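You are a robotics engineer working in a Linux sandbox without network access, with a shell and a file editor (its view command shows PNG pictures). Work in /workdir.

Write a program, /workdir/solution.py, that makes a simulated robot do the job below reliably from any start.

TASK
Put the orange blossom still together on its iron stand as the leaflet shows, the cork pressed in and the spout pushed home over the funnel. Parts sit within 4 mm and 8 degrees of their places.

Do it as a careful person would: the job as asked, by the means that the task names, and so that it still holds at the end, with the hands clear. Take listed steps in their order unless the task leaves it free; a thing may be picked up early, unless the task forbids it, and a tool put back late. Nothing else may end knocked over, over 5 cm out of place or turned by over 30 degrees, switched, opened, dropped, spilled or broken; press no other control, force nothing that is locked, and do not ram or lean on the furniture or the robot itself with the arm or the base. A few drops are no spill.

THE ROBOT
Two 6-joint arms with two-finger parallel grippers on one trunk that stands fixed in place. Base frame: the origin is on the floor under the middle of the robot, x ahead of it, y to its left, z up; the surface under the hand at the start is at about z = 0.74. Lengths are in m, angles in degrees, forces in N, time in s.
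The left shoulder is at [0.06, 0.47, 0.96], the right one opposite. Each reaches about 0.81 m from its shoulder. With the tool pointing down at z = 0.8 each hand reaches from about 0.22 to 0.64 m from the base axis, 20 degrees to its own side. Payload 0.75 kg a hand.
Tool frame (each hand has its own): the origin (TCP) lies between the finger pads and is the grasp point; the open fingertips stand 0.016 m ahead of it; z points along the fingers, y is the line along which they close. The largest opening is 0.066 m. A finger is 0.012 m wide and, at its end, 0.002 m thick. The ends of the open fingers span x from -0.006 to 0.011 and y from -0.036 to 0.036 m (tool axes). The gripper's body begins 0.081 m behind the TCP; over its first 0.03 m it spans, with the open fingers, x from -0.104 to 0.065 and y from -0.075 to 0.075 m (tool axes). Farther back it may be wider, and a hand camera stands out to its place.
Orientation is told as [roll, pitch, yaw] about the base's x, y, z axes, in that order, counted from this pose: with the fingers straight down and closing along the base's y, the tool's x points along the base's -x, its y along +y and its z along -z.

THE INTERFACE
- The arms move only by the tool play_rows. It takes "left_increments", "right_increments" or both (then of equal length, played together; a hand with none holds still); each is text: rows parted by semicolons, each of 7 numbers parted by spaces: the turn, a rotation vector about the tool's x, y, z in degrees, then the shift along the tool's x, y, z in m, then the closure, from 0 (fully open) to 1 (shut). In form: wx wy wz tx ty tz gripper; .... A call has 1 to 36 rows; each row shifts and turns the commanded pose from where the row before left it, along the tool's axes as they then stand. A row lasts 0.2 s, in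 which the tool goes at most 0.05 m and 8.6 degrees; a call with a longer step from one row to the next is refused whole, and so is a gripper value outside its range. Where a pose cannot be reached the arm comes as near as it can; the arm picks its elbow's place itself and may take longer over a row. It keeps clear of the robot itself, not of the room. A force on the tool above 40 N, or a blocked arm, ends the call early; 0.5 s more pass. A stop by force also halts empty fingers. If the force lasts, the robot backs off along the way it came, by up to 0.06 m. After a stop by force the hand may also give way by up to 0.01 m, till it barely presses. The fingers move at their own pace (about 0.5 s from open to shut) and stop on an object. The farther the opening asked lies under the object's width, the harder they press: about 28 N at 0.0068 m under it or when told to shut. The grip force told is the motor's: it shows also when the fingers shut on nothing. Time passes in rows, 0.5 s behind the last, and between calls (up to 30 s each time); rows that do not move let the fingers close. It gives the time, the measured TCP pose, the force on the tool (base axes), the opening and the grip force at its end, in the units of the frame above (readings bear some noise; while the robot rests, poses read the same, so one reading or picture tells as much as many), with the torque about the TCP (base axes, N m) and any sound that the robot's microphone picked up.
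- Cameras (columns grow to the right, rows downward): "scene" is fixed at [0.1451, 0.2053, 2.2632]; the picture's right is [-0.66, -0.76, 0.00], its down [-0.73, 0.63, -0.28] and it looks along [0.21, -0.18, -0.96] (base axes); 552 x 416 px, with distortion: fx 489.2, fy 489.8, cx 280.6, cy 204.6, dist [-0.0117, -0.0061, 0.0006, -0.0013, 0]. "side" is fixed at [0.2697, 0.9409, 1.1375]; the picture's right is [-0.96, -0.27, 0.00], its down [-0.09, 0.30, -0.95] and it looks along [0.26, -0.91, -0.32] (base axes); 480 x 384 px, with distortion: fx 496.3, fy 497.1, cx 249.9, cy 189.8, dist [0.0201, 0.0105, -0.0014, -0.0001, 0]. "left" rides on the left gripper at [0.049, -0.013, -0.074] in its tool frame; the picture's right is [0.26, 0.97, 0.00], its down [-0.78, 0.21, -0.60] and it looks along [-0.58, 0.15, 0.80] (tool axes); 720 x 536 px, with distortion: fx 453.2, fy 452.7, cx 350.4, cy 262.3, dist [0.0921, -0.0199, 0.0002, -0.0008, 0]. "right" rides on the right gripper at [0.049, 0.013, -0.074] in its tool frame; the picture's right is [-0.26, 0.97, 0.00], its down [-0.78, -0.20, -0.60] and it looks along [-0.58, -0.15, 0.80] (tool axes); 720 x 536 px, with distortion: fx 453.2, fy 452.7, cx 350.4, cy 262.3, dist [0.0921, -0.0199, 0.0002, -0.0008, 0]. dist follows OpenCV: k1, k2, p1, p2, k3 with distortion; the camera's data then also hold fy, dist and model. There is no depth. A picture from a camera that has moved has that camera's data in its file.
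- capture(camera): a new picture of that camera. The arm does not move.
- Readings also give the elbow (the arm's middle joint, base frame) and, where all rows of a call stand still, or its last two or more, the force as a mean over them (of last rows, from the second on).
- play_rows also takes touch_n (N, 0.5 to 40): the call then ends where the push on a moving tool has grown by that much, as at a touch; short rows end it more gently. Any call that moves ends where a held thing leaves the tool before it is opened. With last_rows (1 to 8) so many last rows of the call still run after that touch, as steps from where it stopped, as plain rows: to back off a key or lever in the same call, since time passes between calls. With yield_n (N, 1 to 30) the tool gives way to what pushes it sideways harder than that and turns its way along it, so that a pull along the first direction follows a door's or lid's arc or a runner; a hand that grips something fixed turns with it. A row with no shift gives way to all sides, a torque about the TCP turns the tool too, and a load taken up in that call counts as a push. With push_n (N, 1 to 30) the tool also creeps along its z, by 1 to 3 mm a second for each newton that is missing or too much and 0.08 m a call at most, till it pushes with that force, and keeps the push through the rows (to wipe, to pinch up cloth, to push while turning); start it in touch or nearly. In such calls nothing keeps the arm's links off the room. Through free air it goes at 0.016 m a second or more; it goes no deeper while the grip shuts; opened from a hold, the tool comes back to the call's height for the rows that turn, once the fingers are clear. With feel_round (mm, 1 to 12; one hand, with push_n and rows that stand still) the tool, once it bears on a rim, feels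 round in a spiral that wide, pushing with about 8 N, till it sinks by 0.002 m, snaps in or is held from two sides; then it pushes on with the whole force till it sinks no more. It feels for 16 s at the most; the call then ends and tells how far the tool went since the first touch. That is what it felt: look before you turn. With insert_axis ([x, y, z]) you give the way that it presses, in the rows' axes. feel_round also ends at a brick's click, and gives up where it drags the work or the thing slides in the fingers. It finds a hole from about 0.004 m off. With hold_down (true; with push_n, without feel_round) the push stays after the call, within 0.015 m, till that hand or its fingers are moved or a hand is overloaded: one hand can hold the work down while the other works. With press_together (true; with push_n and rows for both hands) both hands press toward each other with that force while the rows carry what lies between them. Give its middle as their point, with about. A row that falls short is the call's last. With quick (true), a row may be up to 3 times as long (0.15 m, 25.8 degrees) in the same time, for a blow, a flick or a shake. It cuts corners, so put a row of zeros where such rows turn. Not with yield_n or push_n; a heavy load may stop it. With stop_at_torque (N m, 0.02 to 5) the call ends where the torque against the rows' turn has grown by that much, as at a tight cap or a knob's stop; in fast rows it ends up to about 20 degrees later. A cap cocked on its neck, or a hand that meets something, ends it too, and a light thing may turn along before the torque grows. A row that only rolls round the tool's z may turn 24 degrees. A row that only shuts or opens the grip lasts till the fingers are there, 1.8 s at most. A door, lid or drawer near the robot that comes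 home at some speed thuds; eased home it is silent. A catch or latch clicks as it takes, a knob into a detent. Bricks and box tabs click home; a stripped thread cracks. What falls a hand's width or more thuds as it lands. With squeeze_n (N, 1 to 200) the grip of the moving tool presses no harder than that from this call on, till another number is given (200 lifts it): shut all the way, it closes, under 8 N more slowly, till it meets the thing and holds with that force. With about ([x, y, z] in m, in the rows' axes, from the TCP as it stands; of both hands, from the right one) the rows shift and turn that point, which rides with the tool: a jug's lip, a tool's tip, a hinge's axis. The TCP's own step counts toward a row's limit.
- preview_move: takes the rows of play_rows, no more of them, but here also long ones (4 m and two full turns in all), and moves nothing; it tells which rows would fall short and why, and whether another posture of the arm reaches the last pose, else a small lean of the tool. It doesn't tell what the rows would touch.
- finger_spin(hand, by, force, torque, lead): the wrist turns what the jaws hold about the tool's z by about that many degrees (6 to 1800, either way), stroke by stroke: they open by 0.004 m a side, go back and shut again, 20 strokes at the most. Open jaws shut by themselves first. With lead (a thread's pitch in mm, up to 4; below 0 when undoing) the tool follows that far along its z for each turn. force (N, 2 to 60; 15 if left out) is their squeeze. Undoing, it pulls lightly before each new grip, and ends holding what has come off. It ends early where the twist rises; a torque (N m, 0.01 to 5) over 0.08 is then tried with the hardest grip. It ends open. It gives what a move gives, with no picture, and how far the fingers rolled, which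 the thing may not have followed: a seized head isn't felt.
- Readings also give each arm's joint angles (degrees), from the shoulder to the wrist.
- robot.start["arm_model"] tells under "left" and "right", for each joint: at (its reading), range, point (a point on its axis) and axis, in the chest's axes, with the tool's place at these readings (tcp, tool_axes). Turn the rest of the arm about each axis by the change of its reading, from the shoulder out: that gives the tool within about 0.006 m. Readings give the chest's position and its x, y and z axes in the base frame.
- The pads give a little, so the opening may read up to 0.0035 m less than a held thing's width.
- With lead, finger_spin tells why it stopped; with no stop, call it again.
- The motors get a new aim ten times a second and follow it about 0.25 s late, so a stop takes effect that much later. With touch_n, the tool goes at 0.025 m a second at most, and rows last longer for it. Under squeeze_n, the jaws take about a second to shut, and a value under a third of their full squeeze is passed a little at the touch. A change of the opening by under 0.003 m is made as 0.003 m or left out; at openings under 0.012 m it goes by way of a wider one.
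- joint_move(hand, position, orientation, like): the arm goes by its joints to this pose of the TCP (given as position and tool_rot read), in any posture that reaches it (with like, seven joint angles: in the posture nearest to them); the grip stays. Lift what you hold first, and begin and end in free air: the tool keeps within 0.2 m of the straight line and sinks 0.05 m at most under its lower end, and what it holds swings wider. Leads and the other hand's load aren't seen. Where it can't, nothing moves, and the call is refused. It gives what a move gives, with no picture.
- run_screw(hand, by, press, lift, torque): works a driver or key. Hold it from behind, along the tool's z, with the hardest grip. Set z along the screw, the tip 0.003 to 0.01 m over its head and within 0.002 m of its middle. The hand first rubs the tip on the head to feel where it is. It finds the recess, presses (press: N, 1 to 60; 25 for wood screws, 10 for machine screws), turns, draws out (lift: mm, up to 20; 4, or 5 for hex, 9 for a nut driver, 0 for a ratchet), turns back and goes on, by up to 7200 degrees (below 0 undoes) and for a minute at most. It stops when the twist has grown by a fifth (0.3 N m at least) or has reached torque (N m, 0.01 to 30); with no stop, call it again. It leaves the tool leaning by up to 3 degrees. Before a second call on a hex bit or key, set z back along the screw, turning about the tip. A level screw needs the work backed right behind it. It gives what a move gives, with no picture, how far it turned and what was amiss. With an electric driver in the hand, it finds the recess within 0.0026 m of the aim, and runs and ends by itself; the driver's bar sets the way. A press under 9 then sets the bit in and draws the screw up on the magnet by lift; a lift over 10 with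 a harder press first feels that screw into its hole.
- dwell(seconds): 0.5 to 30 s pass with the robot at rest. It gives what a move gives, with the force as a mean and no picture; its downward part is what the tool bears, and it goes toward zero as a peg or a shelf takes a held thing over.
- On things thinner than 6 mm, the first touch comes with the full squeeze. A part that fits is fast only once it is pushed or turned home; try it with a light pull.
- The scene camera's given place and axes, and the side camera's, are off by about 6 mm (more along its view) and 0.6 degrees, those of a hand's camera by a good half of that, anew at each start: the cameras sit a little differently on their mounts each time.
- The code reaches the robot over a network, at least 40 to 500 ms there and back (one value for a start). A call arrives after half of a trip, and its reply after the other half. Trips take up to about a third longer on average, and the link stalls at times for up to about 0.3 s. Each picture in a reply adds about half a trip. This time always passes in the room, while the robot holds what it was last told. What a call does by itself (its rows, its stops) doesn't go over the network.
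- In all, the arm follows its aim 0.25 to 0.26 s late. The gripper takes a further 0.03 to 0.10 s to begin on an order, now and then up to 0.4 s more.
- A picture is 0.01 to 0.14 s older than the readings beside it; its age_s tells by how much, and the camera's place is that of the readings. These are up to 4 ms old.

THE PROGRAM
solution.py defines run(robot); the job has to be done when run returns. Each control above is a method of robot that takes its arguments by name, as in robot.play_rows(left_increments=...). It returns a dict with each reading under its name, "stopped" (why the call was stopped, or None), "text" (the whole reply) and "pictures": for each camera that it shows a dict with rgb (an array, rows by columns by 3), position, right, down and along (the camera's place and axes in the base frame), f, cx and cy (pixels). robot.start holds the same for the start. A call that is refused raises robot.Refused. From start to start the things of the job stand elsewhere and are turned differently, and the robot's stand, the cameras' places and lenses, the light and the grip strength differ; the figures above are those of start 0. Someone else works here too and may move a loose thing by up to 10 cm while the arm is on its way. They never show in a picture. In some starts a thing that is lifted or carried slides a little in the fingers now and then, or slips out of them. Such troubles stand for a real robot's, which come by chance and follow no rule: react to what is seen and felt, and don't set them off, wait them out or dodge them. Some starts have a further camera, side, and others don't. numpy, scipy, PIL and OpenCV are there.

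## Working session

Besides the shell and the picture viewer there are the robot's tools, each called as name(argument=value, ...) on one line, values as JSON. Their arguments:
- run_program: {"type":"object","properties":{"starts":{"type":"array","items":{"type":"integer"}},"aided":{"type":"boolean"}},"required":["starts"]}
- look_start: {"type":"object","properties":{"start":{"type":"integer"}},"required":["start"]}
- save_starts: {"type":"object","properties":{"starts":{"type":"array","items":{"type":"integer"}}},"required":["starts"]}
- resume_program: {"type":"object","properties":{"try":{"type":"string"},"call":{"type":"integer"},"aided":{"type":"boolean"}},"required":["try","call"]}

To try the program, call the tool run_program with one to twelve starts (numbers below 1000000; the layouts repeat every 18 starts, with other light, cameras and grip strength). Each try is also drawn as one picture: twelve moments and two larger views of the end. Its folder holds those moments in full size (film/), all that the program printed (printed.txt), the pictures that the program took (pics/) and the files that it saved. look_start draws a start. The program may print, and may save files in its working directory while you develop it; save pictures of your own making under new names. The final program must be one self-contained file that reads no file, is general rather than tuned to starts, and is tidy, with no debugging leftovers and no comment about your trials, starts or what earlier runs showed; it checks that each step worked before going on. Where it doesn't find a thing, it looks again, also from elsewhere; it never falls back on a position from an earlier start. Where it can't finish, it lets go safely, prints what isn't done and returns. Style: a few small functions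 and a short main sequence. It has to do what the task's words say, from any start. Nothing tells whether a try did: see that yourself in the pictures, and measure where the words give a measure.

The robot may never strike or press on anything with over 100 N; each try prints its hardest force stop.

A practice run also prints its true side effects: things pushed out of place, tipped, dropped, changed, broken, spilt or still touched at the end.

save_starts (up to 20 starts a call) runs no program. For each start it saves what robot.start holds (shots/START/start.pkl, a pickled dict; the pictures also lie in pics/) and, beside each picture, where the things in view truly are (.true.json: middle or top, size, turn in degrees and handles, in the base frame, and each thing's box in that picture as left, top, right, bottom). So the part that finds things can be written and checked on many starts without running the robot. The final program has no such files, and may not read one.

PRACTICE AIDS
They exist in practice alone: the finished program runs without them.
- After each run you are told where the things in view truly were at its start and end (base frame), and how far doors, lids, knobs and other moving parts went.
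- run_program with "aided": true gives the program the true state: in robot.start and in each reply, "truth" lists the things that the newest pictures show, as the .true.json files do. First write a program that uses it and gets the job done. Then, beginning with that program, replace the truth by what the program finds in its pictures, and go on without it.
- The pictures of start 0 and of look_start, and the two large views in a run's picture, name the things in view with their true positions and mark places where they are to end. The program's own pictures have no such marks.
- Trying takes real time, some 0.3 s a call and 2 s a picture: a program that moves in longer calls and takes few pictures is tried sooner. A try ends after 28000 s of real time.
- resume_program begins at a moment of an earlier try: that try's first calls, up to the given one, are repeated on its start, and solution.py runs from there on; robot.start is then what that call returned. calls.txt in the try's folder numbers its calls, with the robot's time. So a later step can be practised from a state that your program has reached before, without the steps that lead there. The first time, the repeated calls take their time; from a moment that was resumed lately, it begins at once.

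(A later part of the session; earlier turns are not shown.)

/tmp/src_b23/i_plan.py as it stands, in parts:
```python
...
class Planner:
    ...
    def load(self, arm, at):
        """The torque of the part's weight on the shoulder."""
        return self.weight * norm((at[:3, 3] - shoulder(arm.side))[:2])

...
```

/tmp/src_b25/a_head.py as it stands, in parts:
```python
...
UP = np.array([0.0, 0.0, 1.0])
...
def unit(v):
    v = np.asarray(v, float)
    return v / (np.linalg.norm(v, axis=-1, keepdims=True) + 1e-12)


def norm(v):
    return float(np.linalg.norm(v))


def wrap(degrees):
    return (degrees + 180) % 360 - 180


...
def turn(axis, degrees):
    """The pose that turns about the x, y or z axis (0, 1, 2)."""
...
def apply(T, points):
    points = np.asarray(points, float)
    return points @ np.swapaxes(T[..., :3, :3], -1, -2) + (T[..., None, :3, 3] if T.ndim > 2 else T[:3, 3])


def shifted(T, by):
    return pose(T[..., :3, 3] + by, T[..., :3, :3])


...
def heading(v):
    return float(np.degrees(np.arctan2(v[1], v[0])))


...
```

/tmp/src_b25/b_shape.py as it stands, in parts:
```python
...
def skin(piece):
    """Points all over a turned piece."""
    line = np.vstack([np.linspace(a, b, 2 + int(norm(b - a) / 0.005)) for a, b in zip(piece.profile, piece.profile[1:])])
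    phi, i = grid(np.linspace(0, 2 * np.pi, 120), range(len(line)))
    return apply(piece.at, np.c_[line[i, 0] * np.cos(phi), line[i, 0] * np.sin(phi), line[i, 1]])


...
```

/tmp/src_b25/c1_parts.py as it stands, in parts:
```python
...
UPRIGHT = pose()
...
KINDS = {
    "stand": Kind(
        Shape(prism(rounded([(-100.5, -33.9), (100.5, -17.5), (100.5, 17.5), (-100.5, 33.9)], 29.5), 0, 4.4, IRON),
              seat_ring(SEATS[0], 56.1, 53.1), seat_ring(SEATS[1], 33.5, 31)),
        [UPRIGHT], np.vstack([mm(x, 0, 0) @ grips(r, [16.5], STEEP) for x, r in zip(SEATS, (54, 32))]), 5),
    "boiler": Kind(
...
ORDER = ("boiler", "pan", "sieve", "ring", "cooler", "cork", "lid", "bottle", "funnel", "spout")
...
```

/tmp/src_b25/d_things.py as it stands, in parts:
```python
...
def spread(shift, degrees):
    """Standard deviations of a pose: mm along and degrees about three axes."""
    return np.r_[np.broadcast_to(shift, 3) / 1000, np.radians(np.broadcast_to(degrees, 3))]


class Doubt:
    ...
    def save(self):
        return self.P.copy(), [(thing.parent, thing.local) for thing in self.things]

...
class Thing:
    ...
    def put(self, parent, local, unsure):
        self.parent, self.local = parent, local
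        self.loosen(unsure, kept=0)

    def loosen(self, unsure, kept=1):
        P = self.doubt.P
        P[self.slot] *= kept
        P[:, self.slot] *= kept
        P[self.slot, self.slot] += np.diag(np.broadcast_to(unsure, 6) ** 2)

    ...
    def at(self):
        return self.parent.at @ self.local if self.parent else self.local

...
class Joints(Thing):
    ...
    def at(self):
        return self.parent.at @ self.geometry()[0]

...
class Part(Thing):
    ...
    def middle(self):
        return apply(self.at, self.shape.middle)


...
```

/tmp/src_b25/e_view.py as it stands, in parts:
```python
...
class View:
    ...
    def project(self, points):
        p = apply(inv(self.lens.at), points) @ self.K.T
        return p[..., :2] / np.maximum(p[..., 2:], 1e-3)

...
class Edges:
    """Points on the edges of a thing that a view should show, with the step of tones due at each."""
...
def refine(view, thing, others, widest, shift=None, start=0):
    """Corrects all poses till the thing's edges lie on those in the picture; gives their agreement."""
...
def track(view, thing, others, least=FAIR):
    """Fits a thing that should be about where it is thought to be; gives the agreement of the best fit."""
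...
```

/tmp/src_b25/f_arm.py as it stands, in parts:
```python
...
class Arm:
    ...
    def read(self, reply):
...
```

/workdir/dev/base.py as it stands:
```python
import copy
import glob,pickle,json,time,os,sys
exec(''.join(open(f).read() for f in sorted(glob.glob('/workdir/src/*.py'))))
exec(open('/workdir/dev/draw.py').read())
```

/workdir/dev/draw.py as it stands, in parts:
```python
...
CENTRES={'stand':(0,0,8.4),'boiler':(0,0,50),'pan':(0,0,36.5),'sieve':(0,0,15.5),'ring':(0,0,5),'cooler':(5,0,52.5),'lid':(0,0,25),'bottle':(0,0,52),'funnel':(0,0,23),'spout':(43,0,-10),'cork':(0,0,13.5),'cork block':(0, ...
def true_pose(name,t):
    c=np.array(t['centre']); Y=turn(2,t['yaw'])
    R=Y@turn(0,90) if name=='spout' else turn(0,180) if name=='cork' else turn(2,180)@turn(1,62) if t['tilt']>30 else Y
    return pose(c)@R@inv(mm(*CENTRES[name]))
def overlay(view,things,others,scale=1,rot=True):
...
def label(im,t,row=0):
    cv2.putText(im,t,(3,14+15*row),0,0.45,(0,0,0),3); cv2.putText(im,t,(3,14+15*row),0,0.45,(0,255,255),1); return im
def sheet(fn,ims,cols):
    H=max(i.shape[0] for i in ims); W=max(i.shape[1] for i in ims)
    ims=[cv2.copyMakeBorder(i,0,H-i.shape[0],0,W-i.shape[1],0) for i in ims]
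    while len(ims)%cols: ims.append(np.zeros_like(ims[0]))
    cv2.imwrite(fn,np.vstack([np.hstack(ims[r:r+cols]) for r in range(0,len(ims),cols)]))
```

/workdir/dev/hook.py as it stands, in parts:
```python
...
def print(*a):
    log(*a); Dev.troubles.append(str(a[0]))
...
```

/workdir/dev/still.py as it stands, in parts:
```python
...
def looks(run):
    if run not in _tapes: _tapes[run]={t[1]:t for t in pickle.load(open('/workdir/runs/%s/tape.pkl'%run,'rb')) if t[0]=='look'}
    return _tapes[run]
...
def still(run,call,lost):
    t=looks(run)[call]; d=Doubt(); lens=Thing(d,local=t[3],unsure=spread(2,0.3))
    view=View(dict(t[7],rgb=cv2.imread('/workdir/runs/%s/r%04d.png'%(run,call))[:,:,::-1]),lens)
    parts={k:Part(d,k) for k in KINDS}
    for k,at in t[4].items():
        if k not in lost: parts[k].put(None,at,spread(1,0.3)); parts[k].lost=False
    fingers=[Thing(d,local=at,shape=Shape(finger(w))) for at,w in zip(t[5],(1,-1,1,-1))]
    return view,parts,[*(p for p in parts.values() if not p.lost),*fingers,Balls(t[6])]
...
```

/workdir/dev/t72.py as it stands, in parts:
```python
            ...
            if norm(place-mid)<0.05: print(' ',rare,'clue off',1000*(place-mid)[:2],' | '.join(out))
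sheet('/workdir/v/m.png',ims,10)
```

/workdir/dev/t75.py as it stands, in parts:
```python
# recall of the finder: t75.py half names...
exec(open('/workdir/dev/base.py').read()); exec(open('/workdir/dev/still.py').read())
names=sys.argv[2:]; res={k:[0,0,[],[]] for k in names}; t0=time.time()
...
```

```bash
cd /workdir; cat dev/t70.py; python3 dev/t70.py 'runs/025_*' boiler pan cooler
```

```text
# true offset of a part from its support (base axes) around each seating
exec(open('/workdir/dev/base.py').read())
np.set_printoptions(precision=1,suppress=True,linewidth=200,sign=' ')
import re
for f in sorted(glob.glob(sys.argv[1]+'/tape.pkl')):
    tape=[t for t in pickle.load(open(f,'rb')) if t[0]=='look']
    marks=[(int(l.split()[0]),l.split()[-1]) for l in open(f.replace('tape.pkl','log.txt')) if '=====' in l]
    for n in sys.argv[2:]:
        k=KINDS[n]; T={}; out=[]
        for t in tape:
            T.update(t[11])
            if n in t[11] and k.support in t[11] and n in t[4] and k.support in t[4]:
                S=true_pose(k.support,T[k.support]); d=(np.array(T[n]['centre'])-apply(S@k.seat,np.array(CENTRES[n])/1000))*1000
                e=(apply(t[4][n],np.array(CENTRES[n])/1000)-apply(t[4][k.support]@k.seat,np.array(CENTRES[n])/1000))*1000
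                if norm(d[:2])<10 and d[2]<1000*norm(k.entry[:3,3])+9: out.append((t[1],n in t[12],d,e,T[n]['tilt']))
        held=[i for i,o in enumerate(out) if o[1]]
        if held:
            i=held[-1]; print(f.split('/')[1][4:],n,' | '.join('%d %s true %s est %s t%d'%(o[0],'H' if o[1] else '-',o[2],o[3][:2],o[4]) for o in [out[j] for j in(i-2,i,i+2) if 0<=j<len(out)]))
start48 boiler 255 H true [-0.8  1.  14.5] est [-0.2 -0.6] t0 | 261 H true [ 0.2 -0.   0.5] est [ 0.4 -1.2] t0 | 265 - true [ 0.2 -0.   0.5] est [ 0.6 -1. ] t0
start48 pan 330 H true [  0.    1.   15.5] est [ 0.3  0.8] t0 | 337 H true [-1.   0.   0.5] est [-1.6  1.7] t0 | 341 - true [-1.   0.  -0.5] est [-2.8  3.3] t0
start48 cooler 452 H true [  4.    8.   20.9] est [ 0.9 -0.7] t0 | 460 H true [ 3.   9.  -0.1] est [ 0.9  0.6] t0 | 464 - true [ 3.   9.  -0.1] est [-0.1  0.7] t0
start49 boiler 127 H true [ 1.  -2.   0.5] est [ 1.  -2.6] t0 | 134 H true [ 1.   1.   0.5] est [ 0.4  0.7] t0 | 138 - true [-1.   1.   0.5] est [-1.9  1.3] t0
start49 pan 164 H true [-1.  -1.  19.5] est [-0.5 -1.2] t0 | 171 H true [ 1.   0.   0.5] est [ 1.1  0.3] t0 | 175 - true [ 1.   0.  -0.5] est [-0.   1.4] t0
start49 cooler 330 H true [  7.9   2.   20.9] est [ 0.2 -1.1] t0 | 338 H true [ 6.9  3.1 -0.1] est [ 0.2  0.2] t0 | 342 - true [ 6.9  3.1 -0.1] est [-0.2  0.5] t0
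start51 boiler 163 H true [  0.5   1.2  15.5] est [-0.6  0.9] t1 | 169 H true [ 2.5  0.2  0.5] est [ 0.2 -0.7] t0 | 173 - true [ 2.5  0.2  0.5] est [ 0.9 -0.3] t0
start51 cooler 348 H true [  2.5   8.   23.9] est [ 0.7 -0.1] t0 | 357 H true [ 0.5 10.  -0.1] est [ 0.4  1.6] t0 | 411 - true [ 0.5 10.  -0.1] est [-0.4  0.7] t0
start52 boiler 248 H true [ 0.3 -1.1  0.5] est [ 0.7 -1.7] t0 | 255 H true [ 0.3  0.9  0.5] est [ 0.6  0.4] t0 | 259 - true [ 0.3  0.9  0.5] est [ 0.9  1.4] t0
start52 pan 289 H true [  0.    1.   15.5] est [ 0.1  0.6] t0 | 296 H true [ 0.  -1.   0.5] est [ 0.6 -0.8] t0 | 300 - true [ 0.  -1.  -0.5] est [ 0.  -0.4] t0
start52 cooler 475 H true [-3.1  4.9 20.9] est [-0.8 -0.1] t1 | 482 H true [-1.1  5.9 -0.1] est [ 0.7  0.1] t0 | 486 - true [-1.1  5.9 -0.1] est [ 0.2  0.4] t0
start53 boiler 302 H true [-0.5  1.1 16.5] est [-0.5  1. ] t2 | 309 H true [ 1.5 -1.9  1.5] est [ 0.7 -2.8] t1 | 313 - true [ 2.5 -0.9  0.5] est [ 1.5 -1.8] t0
start53 pan 401 H true [-2.   0.   1.5] est [ 1.8 -0.2] t1 | 408 H true [-3.   2.   0.5] est [-0.5  0.9] t1 | 412 - true [ 1.  -1.  -0.5] est [ 3.3 -0.5] t0
start53 cooler 551 H true [  4.9   1.   23.9] est [ 0.2  0.5] t0 | 558 H true [ 4.9  0.9  0.9] est [-0.1  0.4] t1 | 562 - true [ 4.9  0.9 -0.1] est [-0.5  0.6] t0
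start54 boiler 287 H true [ 0.2 -1.2  0.5] est [ 0.3 -1.8] t0 | 296 H true [ 1.2  0.8  0.5] est [ 1.6 -0.4] t0 | 300 - true [ 1.2  0.8  0.5] est [ 1.7 -0.1] t0
start54 pan 324 H true [-1.   1.  19.5] est [-0.5  0.5] t0 | 332 H true [-1.  -1.   0.5] est [ 0.4 -0.8] t1 | 336 - true [-1.   0.  -0.5] est [ 1.  -0.7] t0
start54 cooler 460 H true [-1.3 -0.5 25.9] est [ 0.   0.2] t0 | 468 H true [-1.3  2.5 -0.1] est [-0.8  2.1] t0 | 472 - true [-1.3  2.5 -0.1] est [-1.   1.8] t0
start55 boiler 266 H true [-0.9 -0.1 15.5] est [-0.1  0.9] t1 | 272 H true [ 0.1 -1.1  1.5] est [ 1. -1.] t1 | 276 - true [ 0.1 -2.1  0.5] est [ 0.1 -2.1] t0
start55 pan 300 H true [  0.    0.   14.5] est [ 0.4 -0.6] t0 | 308 H true [-1.   1.   0.5] est [ 0.3  1. ] t0 | 312 - true [ 0.   0.  -0.5] est [-0.2  1.9] t0
start55 cooler 485 H true [-5.6  5.9 19.9] est [-0.8  0.8] t0 | 493 H true [-2.6  6.9  0.9] est [ 1.3  1.4] t0 | 497 - true [-2.6  6.9 -0.1] est [ 1.1  0.7] t0
start57 boiler 247 H true [  1.4   0.3  19.5] est [ 0.3  0.6] t0 | 254 H true [ 1.4 -0.7  0.5] est [ 0.8 -0.9] t0 | 258 - true [ 1.4 -0.7  0.5] est [ 0.9 -1.1] t0
start57 pan 291 H true [-1.   1.   0.5] est [ 1.   0.8] t0 | 298 H true [-1.   0.   0.5] est [ 1.1  0.9] t1 | 302 - true [-1.   0.  -0.5] est [ 1.7  0.1] t0
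start57 cooler 456 H true [-3.4  5.4 22.9] est [-0.5 -0.3] t1 | 465 H true [-2.4  7.4 -0.1] est [ 0.4  2. ] t1 | 469 - true [-2.4  7.4 -0.1] est [ 0.5  1.9] t0
start58 boiler 224 H true [-1.5 -0.3 18.5] est [-0.1 -0.1] t0 | 231 H true [-0.5 -1.3  0.5] est [ 0.3 -0.4] t0 | 235 - true [-0.5 -1.3  0.5] est [ 0.4 -0.7] t0
start58 pan 260 H true [-1.   0.  18.5] est [-1.  -0.2] t0 | 267 H true [ 0.   1.   0.5] est [ 0.   0.5] t0 | 271 - true [ 0.   0.  -0.5] est [ 2.7 -0.3] t0
start58 cooler 437 H true [-2.9  1.9 22.9] est [-0.6 -0.5] t0 | 445 H true [-2.9  4.  -0.1] est [-0.4  0.7] t0 | 449 - true [-2.9  4.  -0.1] est [-0.3  0.5] t0
start59 boiler 218 H true [ 0.9 -1.6  0.5] est [ 0.8 -2.4] t0 | 228 H true [ 1.9 -0.6  1.5] est [ 0.1 -1. ] t1 | 232 - true [ 1.9  0.4  0.5] est [ 1.1 -0.6] t0
start59 pan 257 H true [-1.   1.  17.5] est [-0.   0.9] t0 | 263 H true [-1.  -1.   0.5] est [-0.8  0.3] t0 | 267 - true [-1.  -1.  -0.5] est [-2.   1.7] t0
start59 cooler 368 H true [  9.    3.5  16.9] est [-0.6  0.6] t0 | 449 - true [ 8.   3.5 -0.1] est [ 0.5 -4.6] t0
```

```bash
cd /workdir; cat > dev/t82.py <<'E'
# history of true (and estimated) offsets from the ideal axis on the stand, base axes
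exec(open('/workdir/dev/base.py').read())
np.set_printoptions(precision=1,suppress=True,linewidth=200,sign=' ')
names=sys.argv[2:]
for f in sorted(glob.glob(sys.argv[1]+'/tape.pkl')):
    print(f); last=None
    for t in pickle.load(open(f,'rb')):
        if t[0]!='look' or 'stand' not in t[11] or 'boiler' not in t[11]: continue
        T=t[11]; S=true_pose('stand',T['stand']); out=[]; key=[tuple(T['stand']['centre'][:2])+(T['stand']['yaw'],)]
        def ideal(n,S): return S if n=='stand' else ideal(KINDS[n].support,S)@KINDS[n].seat
        for n in names:
            if n in T and n in t[4]:
                c=np.array(CENTRES[n])/1000
                d=(np.array(T[n]['centre'])-apply(ideal(n,S),c))*1000; e=(apply(t[4][n],c)-apply(ideal(n,t[4]['stand']),c))*1000
                if norm(d)<10: out.append('%s%s %s e%s'%(n[:3],'*' if n in t[12] else '',d[:2],e[:2])); key.append(tuple(T[n]['centre']))
        if key!=last and out: print('  ',t[1],np.array(key[0])*(1000,1000,1),' | '.join(out))
        last=key
E
python3 dev/t82.py 'runs/025_start4[89]' boiler pan cooler;  python3 dev/t82.py 'runs/025_start51' boiler pan cooler
```

```text
runs/025_start48/tape.pkl
runs/025_start51/tape.pklTraceback (most recent call last):
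  File "/workdir/dev/t82.py", line 14, in <module>
    d=(np.array(T[n]['centre'])-apply(ideal(n,S),c))*1000; e=(apply(t[4][n],c)-apply(ideal(n,t[4]['stand']),c))*1000
                                                                                             ~~~~^^^^^^^^^
KeyError: 'stand'
Traceback (most recent call last):
  File "/workdir/dev/t82.py", line 14, in <module>
    d=(np.array(T[n]['centre'])-apply(ideal(n,S),c))*1000; e=(apply(t[4][n],c)-apply(ideal(n,t[4]['stand']),c))*1000
                                                                                             ~~~~^^^^^^^^^
KeyError: 'stand'
```

```bash
cd /workdir; sed -i "s/or 'boiler' not in t\[11\]: continue/or 'boiler' not in t[11] or 'stand' not in t[4]: continue/" dev/t82.py; python3 dev/t82.py 'runs/025_start4[89]' boiler pan cooler;  python3 dev/t82.py 'runs/025_start51' boiler pan cooler
```

```text
runs/025_start48/tape.pkl
   260 [ 507.   24.   62.] boi* [ 0.2 -0. ] e[ 0.3 -1.4]
   299 [ 507.   24.   62.] boi [ 0.2 -0. ] e[ 0.2 -0.2] | pan* [-0.8  1. ] e[-0.9  1.2]
   303 [ 507.   24.   62.] boi [ 0.2 -0. ] e[ 0.7 -0.8] | pan [-0.8  1. ] e[-2.2  2.9]
   319 [ 507.   24.   62.] boi [ 0.2 -0. ] e[ 0.7 -1.6]
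   336 [ 507.   24.   62.] boi [ 0.2 -0. ] e[ 0.3 -0.7] | pan* [-0.8 -0. ] e[-1.5  0.9]
   340 [ 507.   24.   62.] boi [ 0.2 -0. ] e[ 1.1 -1.7] | pan [-0.8 -0. ] e[-2.  2.]
   414 [ 507.   24.   62.] boi [ 0.2 -0. ] e[-1.4  0.1] | pan [ 0.2 -0. ] e[-3.1 -1.3]
   418 [ 507.   24.   62.] boi [ 0.2 -0. ] e[-1.6 -0. ] | pan [-0.8 -0. ] e[-3.4 -1.6]
   459 [ 507.   24.   62.] boi [ 0.2 -0. ] e[-1.   0.4] | pan [ 1.2 -0. ] e[-2.1 -0.6] | coo* [ 1.8 -0.4] e[-1.1 -0.3]
   546 [ 507.   24.   62.] boi [ 0.2 -0. ] e[ 0.8 -0.3] | pan [ 1.2 -0. ] e[ 0.7  0.1] | coo [ 1.8  0.6] e[ 1.2 -2. ]
   702 [ 507.   24.   62.] boi [ 0.2 -0. ] e[-0.1  0. ] | pan [ 1.2 -0. ] e[ 0.7 -1.3] | coo [ 1.8 -2.4] e[ 3.  -1.6]
runs/025_start49/tape.pkl
   126 [ 503.    6.   60.] boi* [ 1. -2.] e[ 1.  -2.6]
   133 [ 503.    6.   60.] boi* [ 1.  1.] e[ 0.4  0.8]
   137 [ 503.    6.   60.] boi [-1.  1.] e[-1.8  1.2]
   170 [ 503.    6.   60.] boi [-1.  1.] e[-0.9  0.2] | pan* [ 0.  1.] e[ 0.3  0.5]
   174 [ 503.    6.   60.] boi [-1.  1.] e[-0.5 -0.5] | pan [ 0.  1.] e[-0.6  1.1]
   212 [ 503.    6.   60.] boi [-1.  1.] e[-0.5 -1. ] | pan [ 0. -0.] e[-0.3 -0.2]
   247 [ 503.    6.   60.] boi [-1.  1.] e[-2.8  0.6] | pan [ 0. -0.] e[-5.1  3.3]
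   256 [ 503.    6.   60.] boi [-1.  1.] e[-2.8  0.5] | pan [ 0. -0.] e[-5.  3.]
   263 [ 503.    6.   60.] boi [ 0.  1.] e[-2.8  0.5] | pan [ 0. -0.] e[-5.1  3. ]
   269 [ 503.    6.   60.] boi [ 0.  1.] e[-2.5  0.6] | pan [ 1. -0.] e[-4.5  3.1]
   273 [ 503.    6.   60.] boi [ 0.  1.] e[-2.7  0.4] | pan [ 1. -0.] e[-4.8  2.9]
   315 [ 503.    6.   60.] boi [ 1.  1.] e[-0.6 -0.8] | pan [ 2. -0.] e[-0.8  0.4] | coo* [ 1.5 -0.4] e[-2.1  0.8]
   316 [ 503.    6.   60.] boi [ 1.  1.] e[-0.6 -0.8] | pan [ 2. -1.] e[-0.8  0.4] | coo* [ 1.5 -0.4] e[-2.1  0.8]
   322 [ 503.    6.   60.] boi [ 1. -0.] e[-0.7 -0.8] | pan [ 2. -1.] e[-1.   0.4]
   337 [ 503.    6.   60.] boi [ 1. -0.] e[-0.5 -0.8] | pan [ 2. -1.] e[-0.7  0.1] | coo* [ 2.5 -3.4] e[-0.7 -0.4]
   338 [ 503.    6.   60.] boi [ 1. -0.] e[-0.5 -0.9] | pan [ 2. -1.] e[-0.6  0. ] | coo* [ 1.5 -3.4] e[-0.7 -0.4]
   416 [ 503.    6.   60.] boi [ 1. -0.] e[ 0.1 -0.5] | pan [ 2. -1.] e[ 1.  -0.9] | coo [ 2.5 -3.4] e[ 0.6 -2.5]
   440 [ 504.    6.   60.] boi [ 0. -0.] e[ 0.3 -0.5] | pan [ 1. -1.] e[ 1.3 -1. ] | coo [ 1.5 -2.4] e[ 1.7 -2.9]
   471 [ 504.    6.   60.] boi [ 0. -0.] e[-0.   0.5] | pan [ 1. -1.] e[ 1.1  0.2] | coo [ 1.5 -3.4] e[ 1.5 -2.8]
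   472 [ 503.    6.   60.] boi [ 1. -0.] e[-0.   0.5] | pan [ 1. -1.] e[ 1.1  0.2] | coo [ 1.5 -3.4] e[ 1.5 -2.7]
   475 [ 503.    6.   60.] boi [ 1. -0.] e[-0.2  0.6] | pan [ 2. -1.] e[ 0.7  0.3] | coo [ 2.5 -3.4] e[ 1.3 -2.6]
   510 [ 504.    6.   60.] boi [ 0. -0.] e[-0.6  1.3] | pan [ 1. -1.] e[ 0.5 -0.9] | coo [ 1.5 -3.4] e[ 2.8 -3.5]
   606 [ 504.    6.   60.] boi [ 0. -0.] e[ 0.1  0.8] | pan [ 0. -1.] e[ 0.6 -2.2] | coo [ 0.5 -3.4] e[ 0.5 -2.2]
   607 [ 503.    6.   60.] boi [ 1. -0.] e[ 0.1  0.8] | pan [ 1. -1.] e[ 0.6 -2.2] | coo [ 1.5 -3.4] e[ 0.7 -2.3]
   611 [ 503.    6.   60.] boi [ 1. -0.] e[ 0.3  1.2] | pan [ 2.  1.] e[ 1.1 -1.2] | coo [ 1.5 -0.4] e[ 1.6 -1.4]
   634 [ 503.    6.   60.] boi [ 1. -0.] e[-0.1  1.3] | pan [ 2.  1.] e[ 0.5 -0.9] | coo [ 1.5 -1.4] e[ 0.6 -1.7]
   638 [ 503.    6.   60.] boi [ 1. -0.] e[-0.2  1.3] | pan [ 2. -0.] e[ 0.4 -1. ] | coo [ 1.5 -2.4] e[ 0.7 -2. ]
runs/025_start51/tape.pkl
   168 [ 505.   15.   76.] boi* [ 2.5  0.2] e[ 0.6 -0.5]
   197 [ 505.   15.   76.] boi [ 1.5 -0.8] e[-1.  -1.4] | pan [ 2.5 -0.8] e[ 4.9 -2.7]
   235 [ 505.   15.   76.] boi [ 1.5 -0.8] e[ 0.  -2.5] | pan [ 2.5  0.2] e[ 3.  -3.1]
   296 [ 505.   15.   76.] boi [ 1.5 -0.8] e[-0.1 -1.6] | pan [ 2.5  0.2] e[ 2.6 -1.3]
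   302 [ 505.   15.   76.] boi [ 1.5 -0.8] e[-0.2 -1.6] | pan [ 2.5  0.2] e[ 2.6 -1.3]
   356 [ 505.   15.   76.] boi [ 1.5 -0.8] e[ 0.  -1.5] | pan [ 3.5  0.2] e[ 0.7 -2. ] | coo* [ 4.3  0.4] e[ 1.9 -0.8]
   357 [ 505.   15.   76.] boi [ 1.5 -0.8] e[ 0.  -1.5] | pan [ 3.5  0.2] e[ 0.7 -2. ] | coo* [ 3.3  0.4] e[ 1.9 -0.8]
   364 [ 505.   15.   76.] boi [ 2.5 -0.8] e[ 0.  -1.5] | pan [ 3.5  0.2] e[ 0.7 -2. ] | coo* [ 4.3  1.4] e[ 1.7 -0.8]
   368 [ 505.   15.   76.] boi [ 2.5 -0.8] e[-0.2 -1.6] | pan [ 3.5  0.2] e[ 0.1 -2.1] | coo [ 4.3  0.4] e[ 0.4 -0.9]
   410 [ 505.   15.   76.] boi [ 2.5 -0.8] e[ 0.7 -1.4] | pan [ 3.5  0.2] e[ 1.8 -1.6] | coo [ 3.3  0.4] e[ 1.4 -1.3]
   414 [ 505.   15.   76.] boi [ 1.5 -0.8] e[ 0.7 -1.5] | pan [ 3.5 -0.8] e[ 1.9 -1.7] | coo [ 5.3 -0.6] e[ 2.2 -1.7]
   439 [ 505.   15.   76.] boi [ 2.5  0.2] e[ 1.  -1.3] | pan [ 3.5  0.2] e[ 2.5 -1.3] | coo [ 5.3  0.4] e[ 3.7 -3.6]
   588 [ 505.   15.   76.] boi [ 2.5  0.2] e[ 0.6 -0.4] | pan [ 3.5  0.2] e[ 1.6 -0.7] | coo [ 5.3 -1.6] e[ 3.4 -0.2]
   592 [ 505.   15.   76.] boi [ 2.5 -0.8] e[ 0.9 -0.5] | pan [ 3.5 -0.8] e[ 1.6 -0.5] | coo [ 4.3 -1.6] e[ 2.7 -0.8]
```

```bash
cd /workdir; cat dev/replay.py; cat dev/still.py; python3 - <<'E'
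import pickle
t=[x for x in pickle.load(open('runs/025_start48/tape.pkl','rb')) if x[0]=='look'][-3]
print(t[11]['cooler'],t[11]['stand'])
E
```

```text
# replays recorded looks from a snapshot:  b,view,arm = replay(run,snap,call)
import re
def snapshot_bench(run,snap):
    n=int(run.split('start')[1]); 
    class R: start=pickle.load(open('/workdir/shots/0/start.pkl','rb'))
    b=Bench(R); s=pickle.load(open('/workdir/runs/%s/snap_%04d.pkl'%(run,snap),'rb'))
    while len(b.doubt.things)<len(s['things']): Thing(b.doubt)
    T=b.doubt.things; b.doubt.P=s['P'].copy()
    for t,(p,l) in zip(T,s['things']): t.parent,t.local=(None if p is None else T[p]),l
    for k,v in s['lost'].items(): b.parts[k].lost=v
    for a,d in zip(b.arms,s['arms']):
        d=dict(d); a.joints.read=d.pop('read'); h=d.pop('held'); a.held=h and b.parts[h]; a.__dict__.update(d)
    b.top=s['top']; b.surveyed=s['surveyed']; return b
def replay(run,snap,upto,each=None):
    b=snapshot_bench(run,snap); tape=pickle.load(open('/workdir/runs/%s/tape.pkl'%run,'rb')); gaps={}
    for l in open('/workdir/runs/%s/log.txt'%run):
        m=re.match(r'\s*(\d+)\s+\d+\s+(go|grip) (\w).*gap (\S+)',l)
        if m: gaps[int(m[1]),m[3]]=float(m[4])/1000
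    for t in tape:
        if not snap<t[1]<=upto: continue
        arm=b.arms[t[2]=='right']
        if t[0]=='play':
            T=links(arm.side,t[4])[6]; n=arm.name
            arm.read({n+'_position':T[:3,3],n+'_tool_rot':Rotation.from_matrix(T[:3,:3]@np.diag([-1.,1,-1])).as_euler('xyz',degrees=True),n+'_finger_gap':gaps.get((t[1],n[0]),arm.gap),n+'_contact_force':t[7]})
        else:
            pic=dict(t[7],rgb=cv2.imread('/workdir/runs/%s/r%04d.png'%(run,t[1]))[:,:,::-1])
            b.robot.capture=lambda camera,pic=pic:{'pictures':{camera:pic}}; b.truth=t[11]
            if t[1]==upto: return b,View(pic,arm.lens),arm
            if each: each(b,arm,t[1])
            else: b.look(arm)
# a view, its scenery and parts from one recorded look
_tapes={}
def looks(run):
    if run not in _tapes: _tapes[run]={t[1]:t for t in pickle.load(open('/workdir/runs/%s/tape.pkl'%run,'rb')) if t[0]=='look'}
    return _tapes[run]
def truth_at(run,call):
    T={}
    for c,t in looks(run).items():
        if c<=call: T.update(t[11])
    return T
def still(run,call,lost):
    t=looks(run)[call]; d=Doubt(); lens=Thing(d,local=t[3],unsure=spread(2,0.3))
    view=View(dict(t[7],rgb=cv2.imread('/workdir/runs/%s/r%04d.png'%(run,call))[:,:,::-1]),lens)
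    parts={k:Part(d,k) for k in KINDS}
    for k,at in t[4].items():
        if k not in lost: parts[k].put(None,at,spread(1,0.3)); parts[k].lost=False
    fingers=[Thing(d,local=at,shape=Shape(finger(w))) for at,w in zip(t[5],(1,-1,1,-1))]
    return view,parts,[*(p for p in parts.values() if not p.lost),*fingers,Balls(t[6])]
def build(pic,lens,at,fingers,balls,lost):
    d=Doubt(); view=View(pic,Thing(d,local=lens,unsure=spread(2,0.3))); parts={k:Part(d,k) for k in KINDS}
    for k,T in at.items():
        if k not in lost: parts[k].put(None,T,spread(1,0.3)); parts[k].lost=False
    return view,parts,[*(p for p in parts.values() if not p.lost),*[Thing(d,local=T,shape=Shape(finger(w))) for T,w in zip(fingers,(1,-1,1,-1))],Balls(balls)]
def stills():
    for n in range(18,36):
        for i,s in enumerate(pickle.load(open('/tmp/stills_%d.pkl'%n,'rb'))): yield '%d.%d'%(n%18,i),s
    L=looks('023_start41'); at=dict(L[60][4]); T=truth_at('023_start41',60)
    off=at['funnel block'][:3,3]+(0,0,.011)-T['funnel block']['centre']
    at['funnel']=pose(off+T['funnel']['centre'])@turn(2,172)@turn(1,62)@mm(0,0,-23)
    for c in sorted(L)[:30]:
        t=L[c]; yield '41.%d'%c,(dict(t[7],rgb=cv2.imread('/workdir/runs/023_start41/r%04d.png'%c)[:,:,::-1]),t[3],{**at,**t[4]},t[5],t[6])
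class _T(dict):
    def __missing__(s,tag):
        n=int(tag.split('.')[0])%18; s[tag]=free_top(pickle.load(open('/workdir/shots/%d/start.pkl'%n,'rb'))['pictures']['scene']); return s[tag]
TOPS=_T()
{'name': 'copper cooler', 'centre': [0.483, -0.027, 0.947], 'size': [0.202, 0.138, 0.105], 'yaw': 62.0, 'tilt': 0, 'foot_top_z': [0.895, 1.0], 'handles': [[0.538, -0.06, 0.993], [0.423, 0.0, 0.993]]} {'name': 'iron stand', 'centre': [0.507, 0.024, 0.748], 'size': [0.26, 0.127, 0.017], 'yaw': 62.0, 'tilt': 0, 'foot_top_z': [0.74, 0.757]}
```

```bash
cd /workdir; cat > dev/t83.py <<'E'
# single-view errors of stacked parts relative to the stand: across and along the line of sight
exec(open('/workdir/dev/base.py').read()); exec(open('/workdir/dev/still.py').read())
CENTRES['cooler']=(4.3,0,52.5)
np.set_printoptions(precision=1,suppress=True,linewidth=200,sign=' ')
out=[]
def ideal_(n,S): return S if n=='stand' else ideal_(KINDS[n].support,S)@KINDS[n].seat
for run in sys.argv[2:]:
    L=looks(run); prev=None
    for c,t in L.items():
        T=t[11]
        if not all(k in T and k in t[4] for k in('stand','boiler')) or 'boiler' in t[12]: continue
        S=true_pose('stand',T['stand']); true={}
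        for n in('boiler','pan','cooler'):
            if n in T and n in t[4] and n not in t[12]:
                d=np.array(T[n]['centre'])-apply(ideal_(n,S),np.array(CENTRES[n])/1000)
                if norm(d)<0.009: true[n]=d*(1,1,0)
        if 'boiler' not in true or t[10].get('stand',0)<0.4 or t[10].get('boiler',0)<0.4: continue
        view,parts,scenery=still(run,c,[]); st=parts['stand']; st.loosen(0,0); view.lens.loosen(spread(4,1))
        for n in ORDER:
            p=parts[n]
            if not p.lost and n not in t[12] and norm((p.at-ideal_(n,st.at))[:3,3])<0.012 and n in true:
                yaw=wrap(T[n]['yaw']-T['stand']['yaw']) if n=='cooler' else 0
                p.put(st,shifted(ideal_(n,UPRIGHT),true[n]@S[:3,:3])@turn(2,yaw),spread((4,4,0.1),(0.05,0.05,3*(n=='cooler'))))
            elif not p.lost: p.loosen(spread(3,2))
        sc={n:track(view,parts[n],scenery) for n in('stand',*true)}
        ray=unit(parts['boiler'].middle()-view.eye); al=unit(ray*(1,1,0))@st.at[:3,:3]; ac=np.cross(UP,al)
        for n in true:
            p=parts[n]
            if p.parent is not st or sc[n]<0.45: continue
            e=(apply(p.local,np.array(CENTRES[n])/1000)-apply(ideal_(n,UPRIGHT),np.array(CENTRES[n])/1000)-true[n]@S[:3,:3])*1000
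            P=p.doubt.P[p.slot,p.slot][:3,:3]; yaw=heading(p.local[:3,0])-wrap(T[n]['yaw']-T['stand']['yaw'])
            out.append((int(run[-2:]),c,('boiler','pan','cooler').index(n),-np.degrees(np.arcsin(ray[2])),heading(al),norm(parts['boiler'].middle()-view.eye),e@ac,e@al,1000*np.sqrt(ac@P@ac),1000*np.sqrt(al@P@al),sc[n],sc['stand'],yaw,Edges(view,st,scenery).share))
np.save(sys.argv[1],np.array(out))
E
python3 dev/t83.py /tmp/e0.npy 025_start48 025_start49 025_start50 025_start51 025_start52 025_start53 & python3 dev/t83.py /tmp/e1.npy 025_start54 025_start55 025_start57 025_start58 025_start59 025_start60; wait
cat > dev/t84.py <<'E'
import numpy as np
E=np.vstack([np.load('/tmp/e0.npy'),np.load('/tmp/e1.npy')])
for k,n in enumerate(('boiler','pan','cooler')):
    for lo,hi in((0,25),(25,35),(35,50),(50,90)):
        e=E[(E[:,2]==k)&(E[:,3]>lo)&(E[:,3]<=hi)&(E[:,8]<0.6)]
        if len(e): print(n,lo,hi,len(e),'dist %.2f across %.1f+-%.1f along %.1f+-%.1f  told %.2f %.2f'%(e[:,5].mean(),e[:,6].mean(),e[:,6].std(),e[:,7].mean(),e[:,7].std(),np.median(e[:,8]),np.median(e[:,9])),'yaw %.1f+-%.1f'%(e[:,12].mean(),e[:,12].std()) if k==2 else '')
E
python3 dev/t84.py
```

```text
boiler 0 25 71 dist 0.38 across 0.0+-1.2 along 0.2+-2.0  told 0.38 0.84 
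boiler 25 35 69 dist 0.28 across -0.1+-0.8 along -0.7+-2.0  told 0.43 0.85 
boiler 35 50 38 dist 0.31 across 0.0+-1.8 along -1.8+-2.5  told 0.39 0.36 
boiler 50 90 11 dist 0.29 across -0.0+-1.2 along -1.9+-1.4  told 0.46 0.36 
pan 0 25 57 dist 0.40 across -0.2+-1.2 along 1.4+-2.2  told 0.47 1.12 
pan 25 35 24 dist 0.28 across -0.5+-1.3 along -0.2+-2.8  told 0.40 0.56 
pan 35 50 27 dist 0.32 across 0.7+-2.3 along -2.9+-2.4  told 0.44 0.57 
pan 50 90 4 dist 0.34 across 1.1+-0.6 along 0.1+-2.2  told 0.32 0.28 
cooler 0 25 22 dist 0.35 across -0.2+-0.7 along -0.3+-1.8  told 0.40 0.97 yaw 0.1+-0.9
cooler 25 35 5 dist 0.27 across 0.1+-1.0 along -2.5+-2.8  told 0.51 0.77 yaw -0.5+-0.7
cooler 35 50 15 dist 0.33 across 0.6+-2.2 along -3.6+-2.7  told 0.47 0.55 yaw 0.2+-0.9
cooler 50 90 3 dist 0.35 across 0.8+-0.1 along -1.3+-0.3  told 0.34 0.34 yaw 0.2+-0.4
```

```bash
cd /workdir; python3 - <<'E'
import numpy as np
np.set_printoptions(precision=2,suppress=True,linewidth=200,threshold=100000)
E=np.vstack([np.load('/tmp/e0.npy'),np.load('/tmp/e1.npy')])
e=E[(E[:,2]==0)&(E[:,8]<0.6)]
print('run call steep bearing dist across along | score standscore share')
for r in e[np.argsort(e[:,3])][::3]: print('%d %4d %3.0f %4.0f %.2f  %5.1f %5.1f | %.2f %.2f %.2f'%(r[0],r[1],r[3],r[4],r[5],r[6],r[7],r[10],r[11],r[13]))
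E
```

```text
run call steep bearing dist across along | score standscore share
49  392  -2   38 0.29    0.0   1.4 | 0.62 0.85 0.43
60  389   0    7 0.23    0.1  -2.7 | 0.60 0.80 0.24
52  576   4   17 0.60   -1.2   2.1 | 0.76 0.84 0.54
57  527   5   13 0.57    0.7   2.7 | 0.63 0.83 0.44
53  647   6    9 0.52    1.5   1.8 | 0.71 0.81 0.45
60  443   6   -4 0.48    0.7   3.4 | 0.70 0.76 0.35
49  451   7   17 0.56   -0.4   3.9 | 0.71 0.66 0.52
57  525   7   13 0.58    1.1   1.3 | 0.68 0.84 0.45
53  645   8    9 0.54    1.6   1.9 | 0.74 0.80 0.44
59  231  11  -15 0.24    0.5  -2.1 | 0.60 0.65 0.37
51  172  13  -32 0.25    0.7  -2.6 | 0.69 0.70 0.48
53  312  13  -12 0.24    0.5  -1.6 | 0.70 0.64 0.36
53  693  16  -92 0.24   -0.6  -2.6 | 0.45 0.78 0.45
59  700  19   71 0.28    0.9   2.4 | 0.50 0.62 0.63
59  692  19   71 0.28    1.0   2.1 | 0.50 0.61 0.64
49  369  19    7 0.27    0.7  -0.9 | 0.73 0.61 0.16
57  591  21 -114 0.29   -2.9  -5.2 | 0.63 0.80 0.36
55  275  22  -71 0.24    0.0  -0.1 | 0.69 0.69 0.24
54  589  22 -116 0.29   -2.8  -3.8 | 0.58 0.82 0.36
49  137  22   60 0.24    0.5   0.6 | 0.60 0.68 0.63
49  367  23   10 0.29    1.1  -1.1 | 0.74 0.54 0.21
55  625  23    5 0.30   -0.2  -0.3 | 0.66 0.53 0.24
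55  614  24    5 0.30   -0.2  -0.3 | 0.67 0.51 0.23
57  576  24 -102 0.26   -1.6  -0.6 | 0.48 0.75 0.54
48  308  25   41 0.28    4.3   0.6 | 0.57 0.78 0.20
53  411  29  -72 0.28   -0.4   0.1 | 0.66 0.83 0.15
59  693  29 -162 0.22   -0.7  -6.4 | 0.46 0.50 0.08
49  170  30   60 0.28   -0.1  -2.5 | 0.54 0.76 0.24
52  299  30   57 0.28   -0.5  -0.7 | 0.69 0.81 0.20
48  627  30    4 0.31    1.2   1.3 | 0.67 0.64 0.20
48  303  30   59 0.28    0.2  -0.9 | 0.60 0.75 0.17
49  163  31   61 0.28   -0.1  -2.0 | 0.56 0.76 0.24
52  285  31   57 0.28   -0.6   0.8 | 0.72 0.80 0.19
55  629  31  -42 0.30    1.4  -0.0 | 0.81 0.71 0.35
48  336  31   59 0.28    0.3  -0.4 | 0.62 0.77 0.14
52  288  31   57 0.28   -1.0  -0.2 | 0.72 0.80 0.19
58  256  31  -71 0.28    0.3   1.5 | 0.77 0.84 0.13
53  385  31  -73 0.29   -0.6   0.7 | 0.71 0.84 0.10
49  385  31  -89 0.23   -1.5  -3.7 | 0.52 0.81 0.17
51  556  32  -84 0.33   -0.7  -1.1 | 0.60 0.71 0.49
59  262  32   61 0.28    0.9   0.1 | 0.61 0.80 0.16
48  289  32   59 0.28    0.2   1.1 | 0.61 0.79 0.16
48  286  32   60 0.28   -0.1   1.1 | 0.62 0.78 0.15
53  340  32  -73 0.28   -0.2   1.1 | 0.70 0.83 0.07
59  253  33   61 0.28    1.4   3.1 | 0.66 0.80 0.16
52  649  33    4 0.30    0.0   0.8 | 0.58 0.64 0.24
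59  710  34  -96 0.27   -1.4  -3.8 | 0.63 0.71 0.36
49  482  34 -144 0.26    0.5  -4.5 | 0.58 0.64 0.23
57  616  36 -119 0.30   -0.0  -0.2 | 0.57 0.72 0.32
57  619  36 -120 0.30    0.5  -0.1 | 0.57 0.72 0.32
59  668  37  -55 0.35    0.9  -1.4 | 0.76 0.74 0.64
54  639  37 -122 0.31   -1.4   1.9 | 0.58 0.70 0.33
59  752  37 -171 0.30   -1.4  -2.1 | 0.77 0.76 0.39
59  748  38 -176 0.25   -1.4  -2.5 | 0.67 0.82 0.26
55  588  39  -80 0.33    0.1  -0.9 | 0.66 0.71 0.51
50  656  40 -164 0.32    1.2  -2.0 | 0.72 0.75 0.34
59  740  41 -176 0.27   -1.0  -2.7 | 0.74 0.83 0.26
54  740  43 -161 0.28   -1.1  -3.9 | 0.69 0.49 0.08
59  736  46   79 0.29    1.7  -2.5 | 0.48 0.66 0.28
54  690  49 -153 0.29    1.1  -2.1 | 0.66 0.66 0.15
59  588  50  -29 0.35    0.5  -1.7 | 0.87 0.73 0.13
59  554  50  -30 0.37    0.6  -2.1 | 0.88 0.73 0.12
48  650  52  174 0.25   -0.6  -3.3 | 0.60 0.72 0.05
55  360  67 -163 0.29    0.1   1.8 | 0.65 0.76 0.13
```

```bash
cd /workdir; cat > dev/t85.py <<'E'
exec(open('/workdir/dev/base.py').read()); exec(open('/workdir/dev/still.py').read())
def ideal_(n,S): return S if n=='stand' else ideal_(KINDS[n].support,S)@KINDS[n].seat
ims=[]
for a in sys.argv[1:]:
    run,c=a.split('/'); run='025_start'+run; c=int(c); t=looks(run)[c]; T=t[11]; S=true_pose('stand',T['stand'])
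    view,parts,scenery=still(run,c,[]); st=parts['stand']; st.loosen(0,0); view.lens.loosen(spread(4,1)); names=[]
    for n in('boiler','pan','cooler'):
        if n in T and n in t[4] and n not in t[12]:
            d=(np.array(T[n]['centre'])-apply(ideal_(n,S),np.array(CENTRES[n])/1000))*(1,1,0)
            if norm(d)<0.009: parts[n].put(st,shifted(ideal_(n,UPRIGHT),d@S[:3,:3])@turn(2,wrap(T[n]['yaw']-T['stand']['yaw'])),spread(0.3,0.05)); names.append(n)
    print(a,[round(refine(view,parts[n],scenery,7),2) for n in names+['stand']+names])
    im=overlay(view,[st]+[parts[n] for n in names],scenery,2,False)
    px=view.project(np.vstack([st.skin(),parts['boiler'].skin()]))*2; lo=np.maximum(px.min(0)-20,0).astype(int); hi=np.minimum(px.max(0)+20,np.array(view.size)*2).astype(int)
    ims.append(label(im[lo[1]:hi[1],lo[0]:hi[0]][::-1,::-1].copy(),a))
sheet('/workdir/v/m.png',ims,2)
E
python3 dev/t85.py 57/591 49/482 59/748 51/172
```

```text
57/591 [0.63, 0.63, 0.74, 0.78, 0.63, 0.63, 0.77]
49/482 [0.64, 0.72, 0.76, np.float64(0.57), 0.65, 0.72, 0.76]
59/748 [0.68, 0.55, 0.0, np.float64(0.72), 0.68, 0.5, 0.0]
51/172 [0.67, 0.7, 0.68]
```

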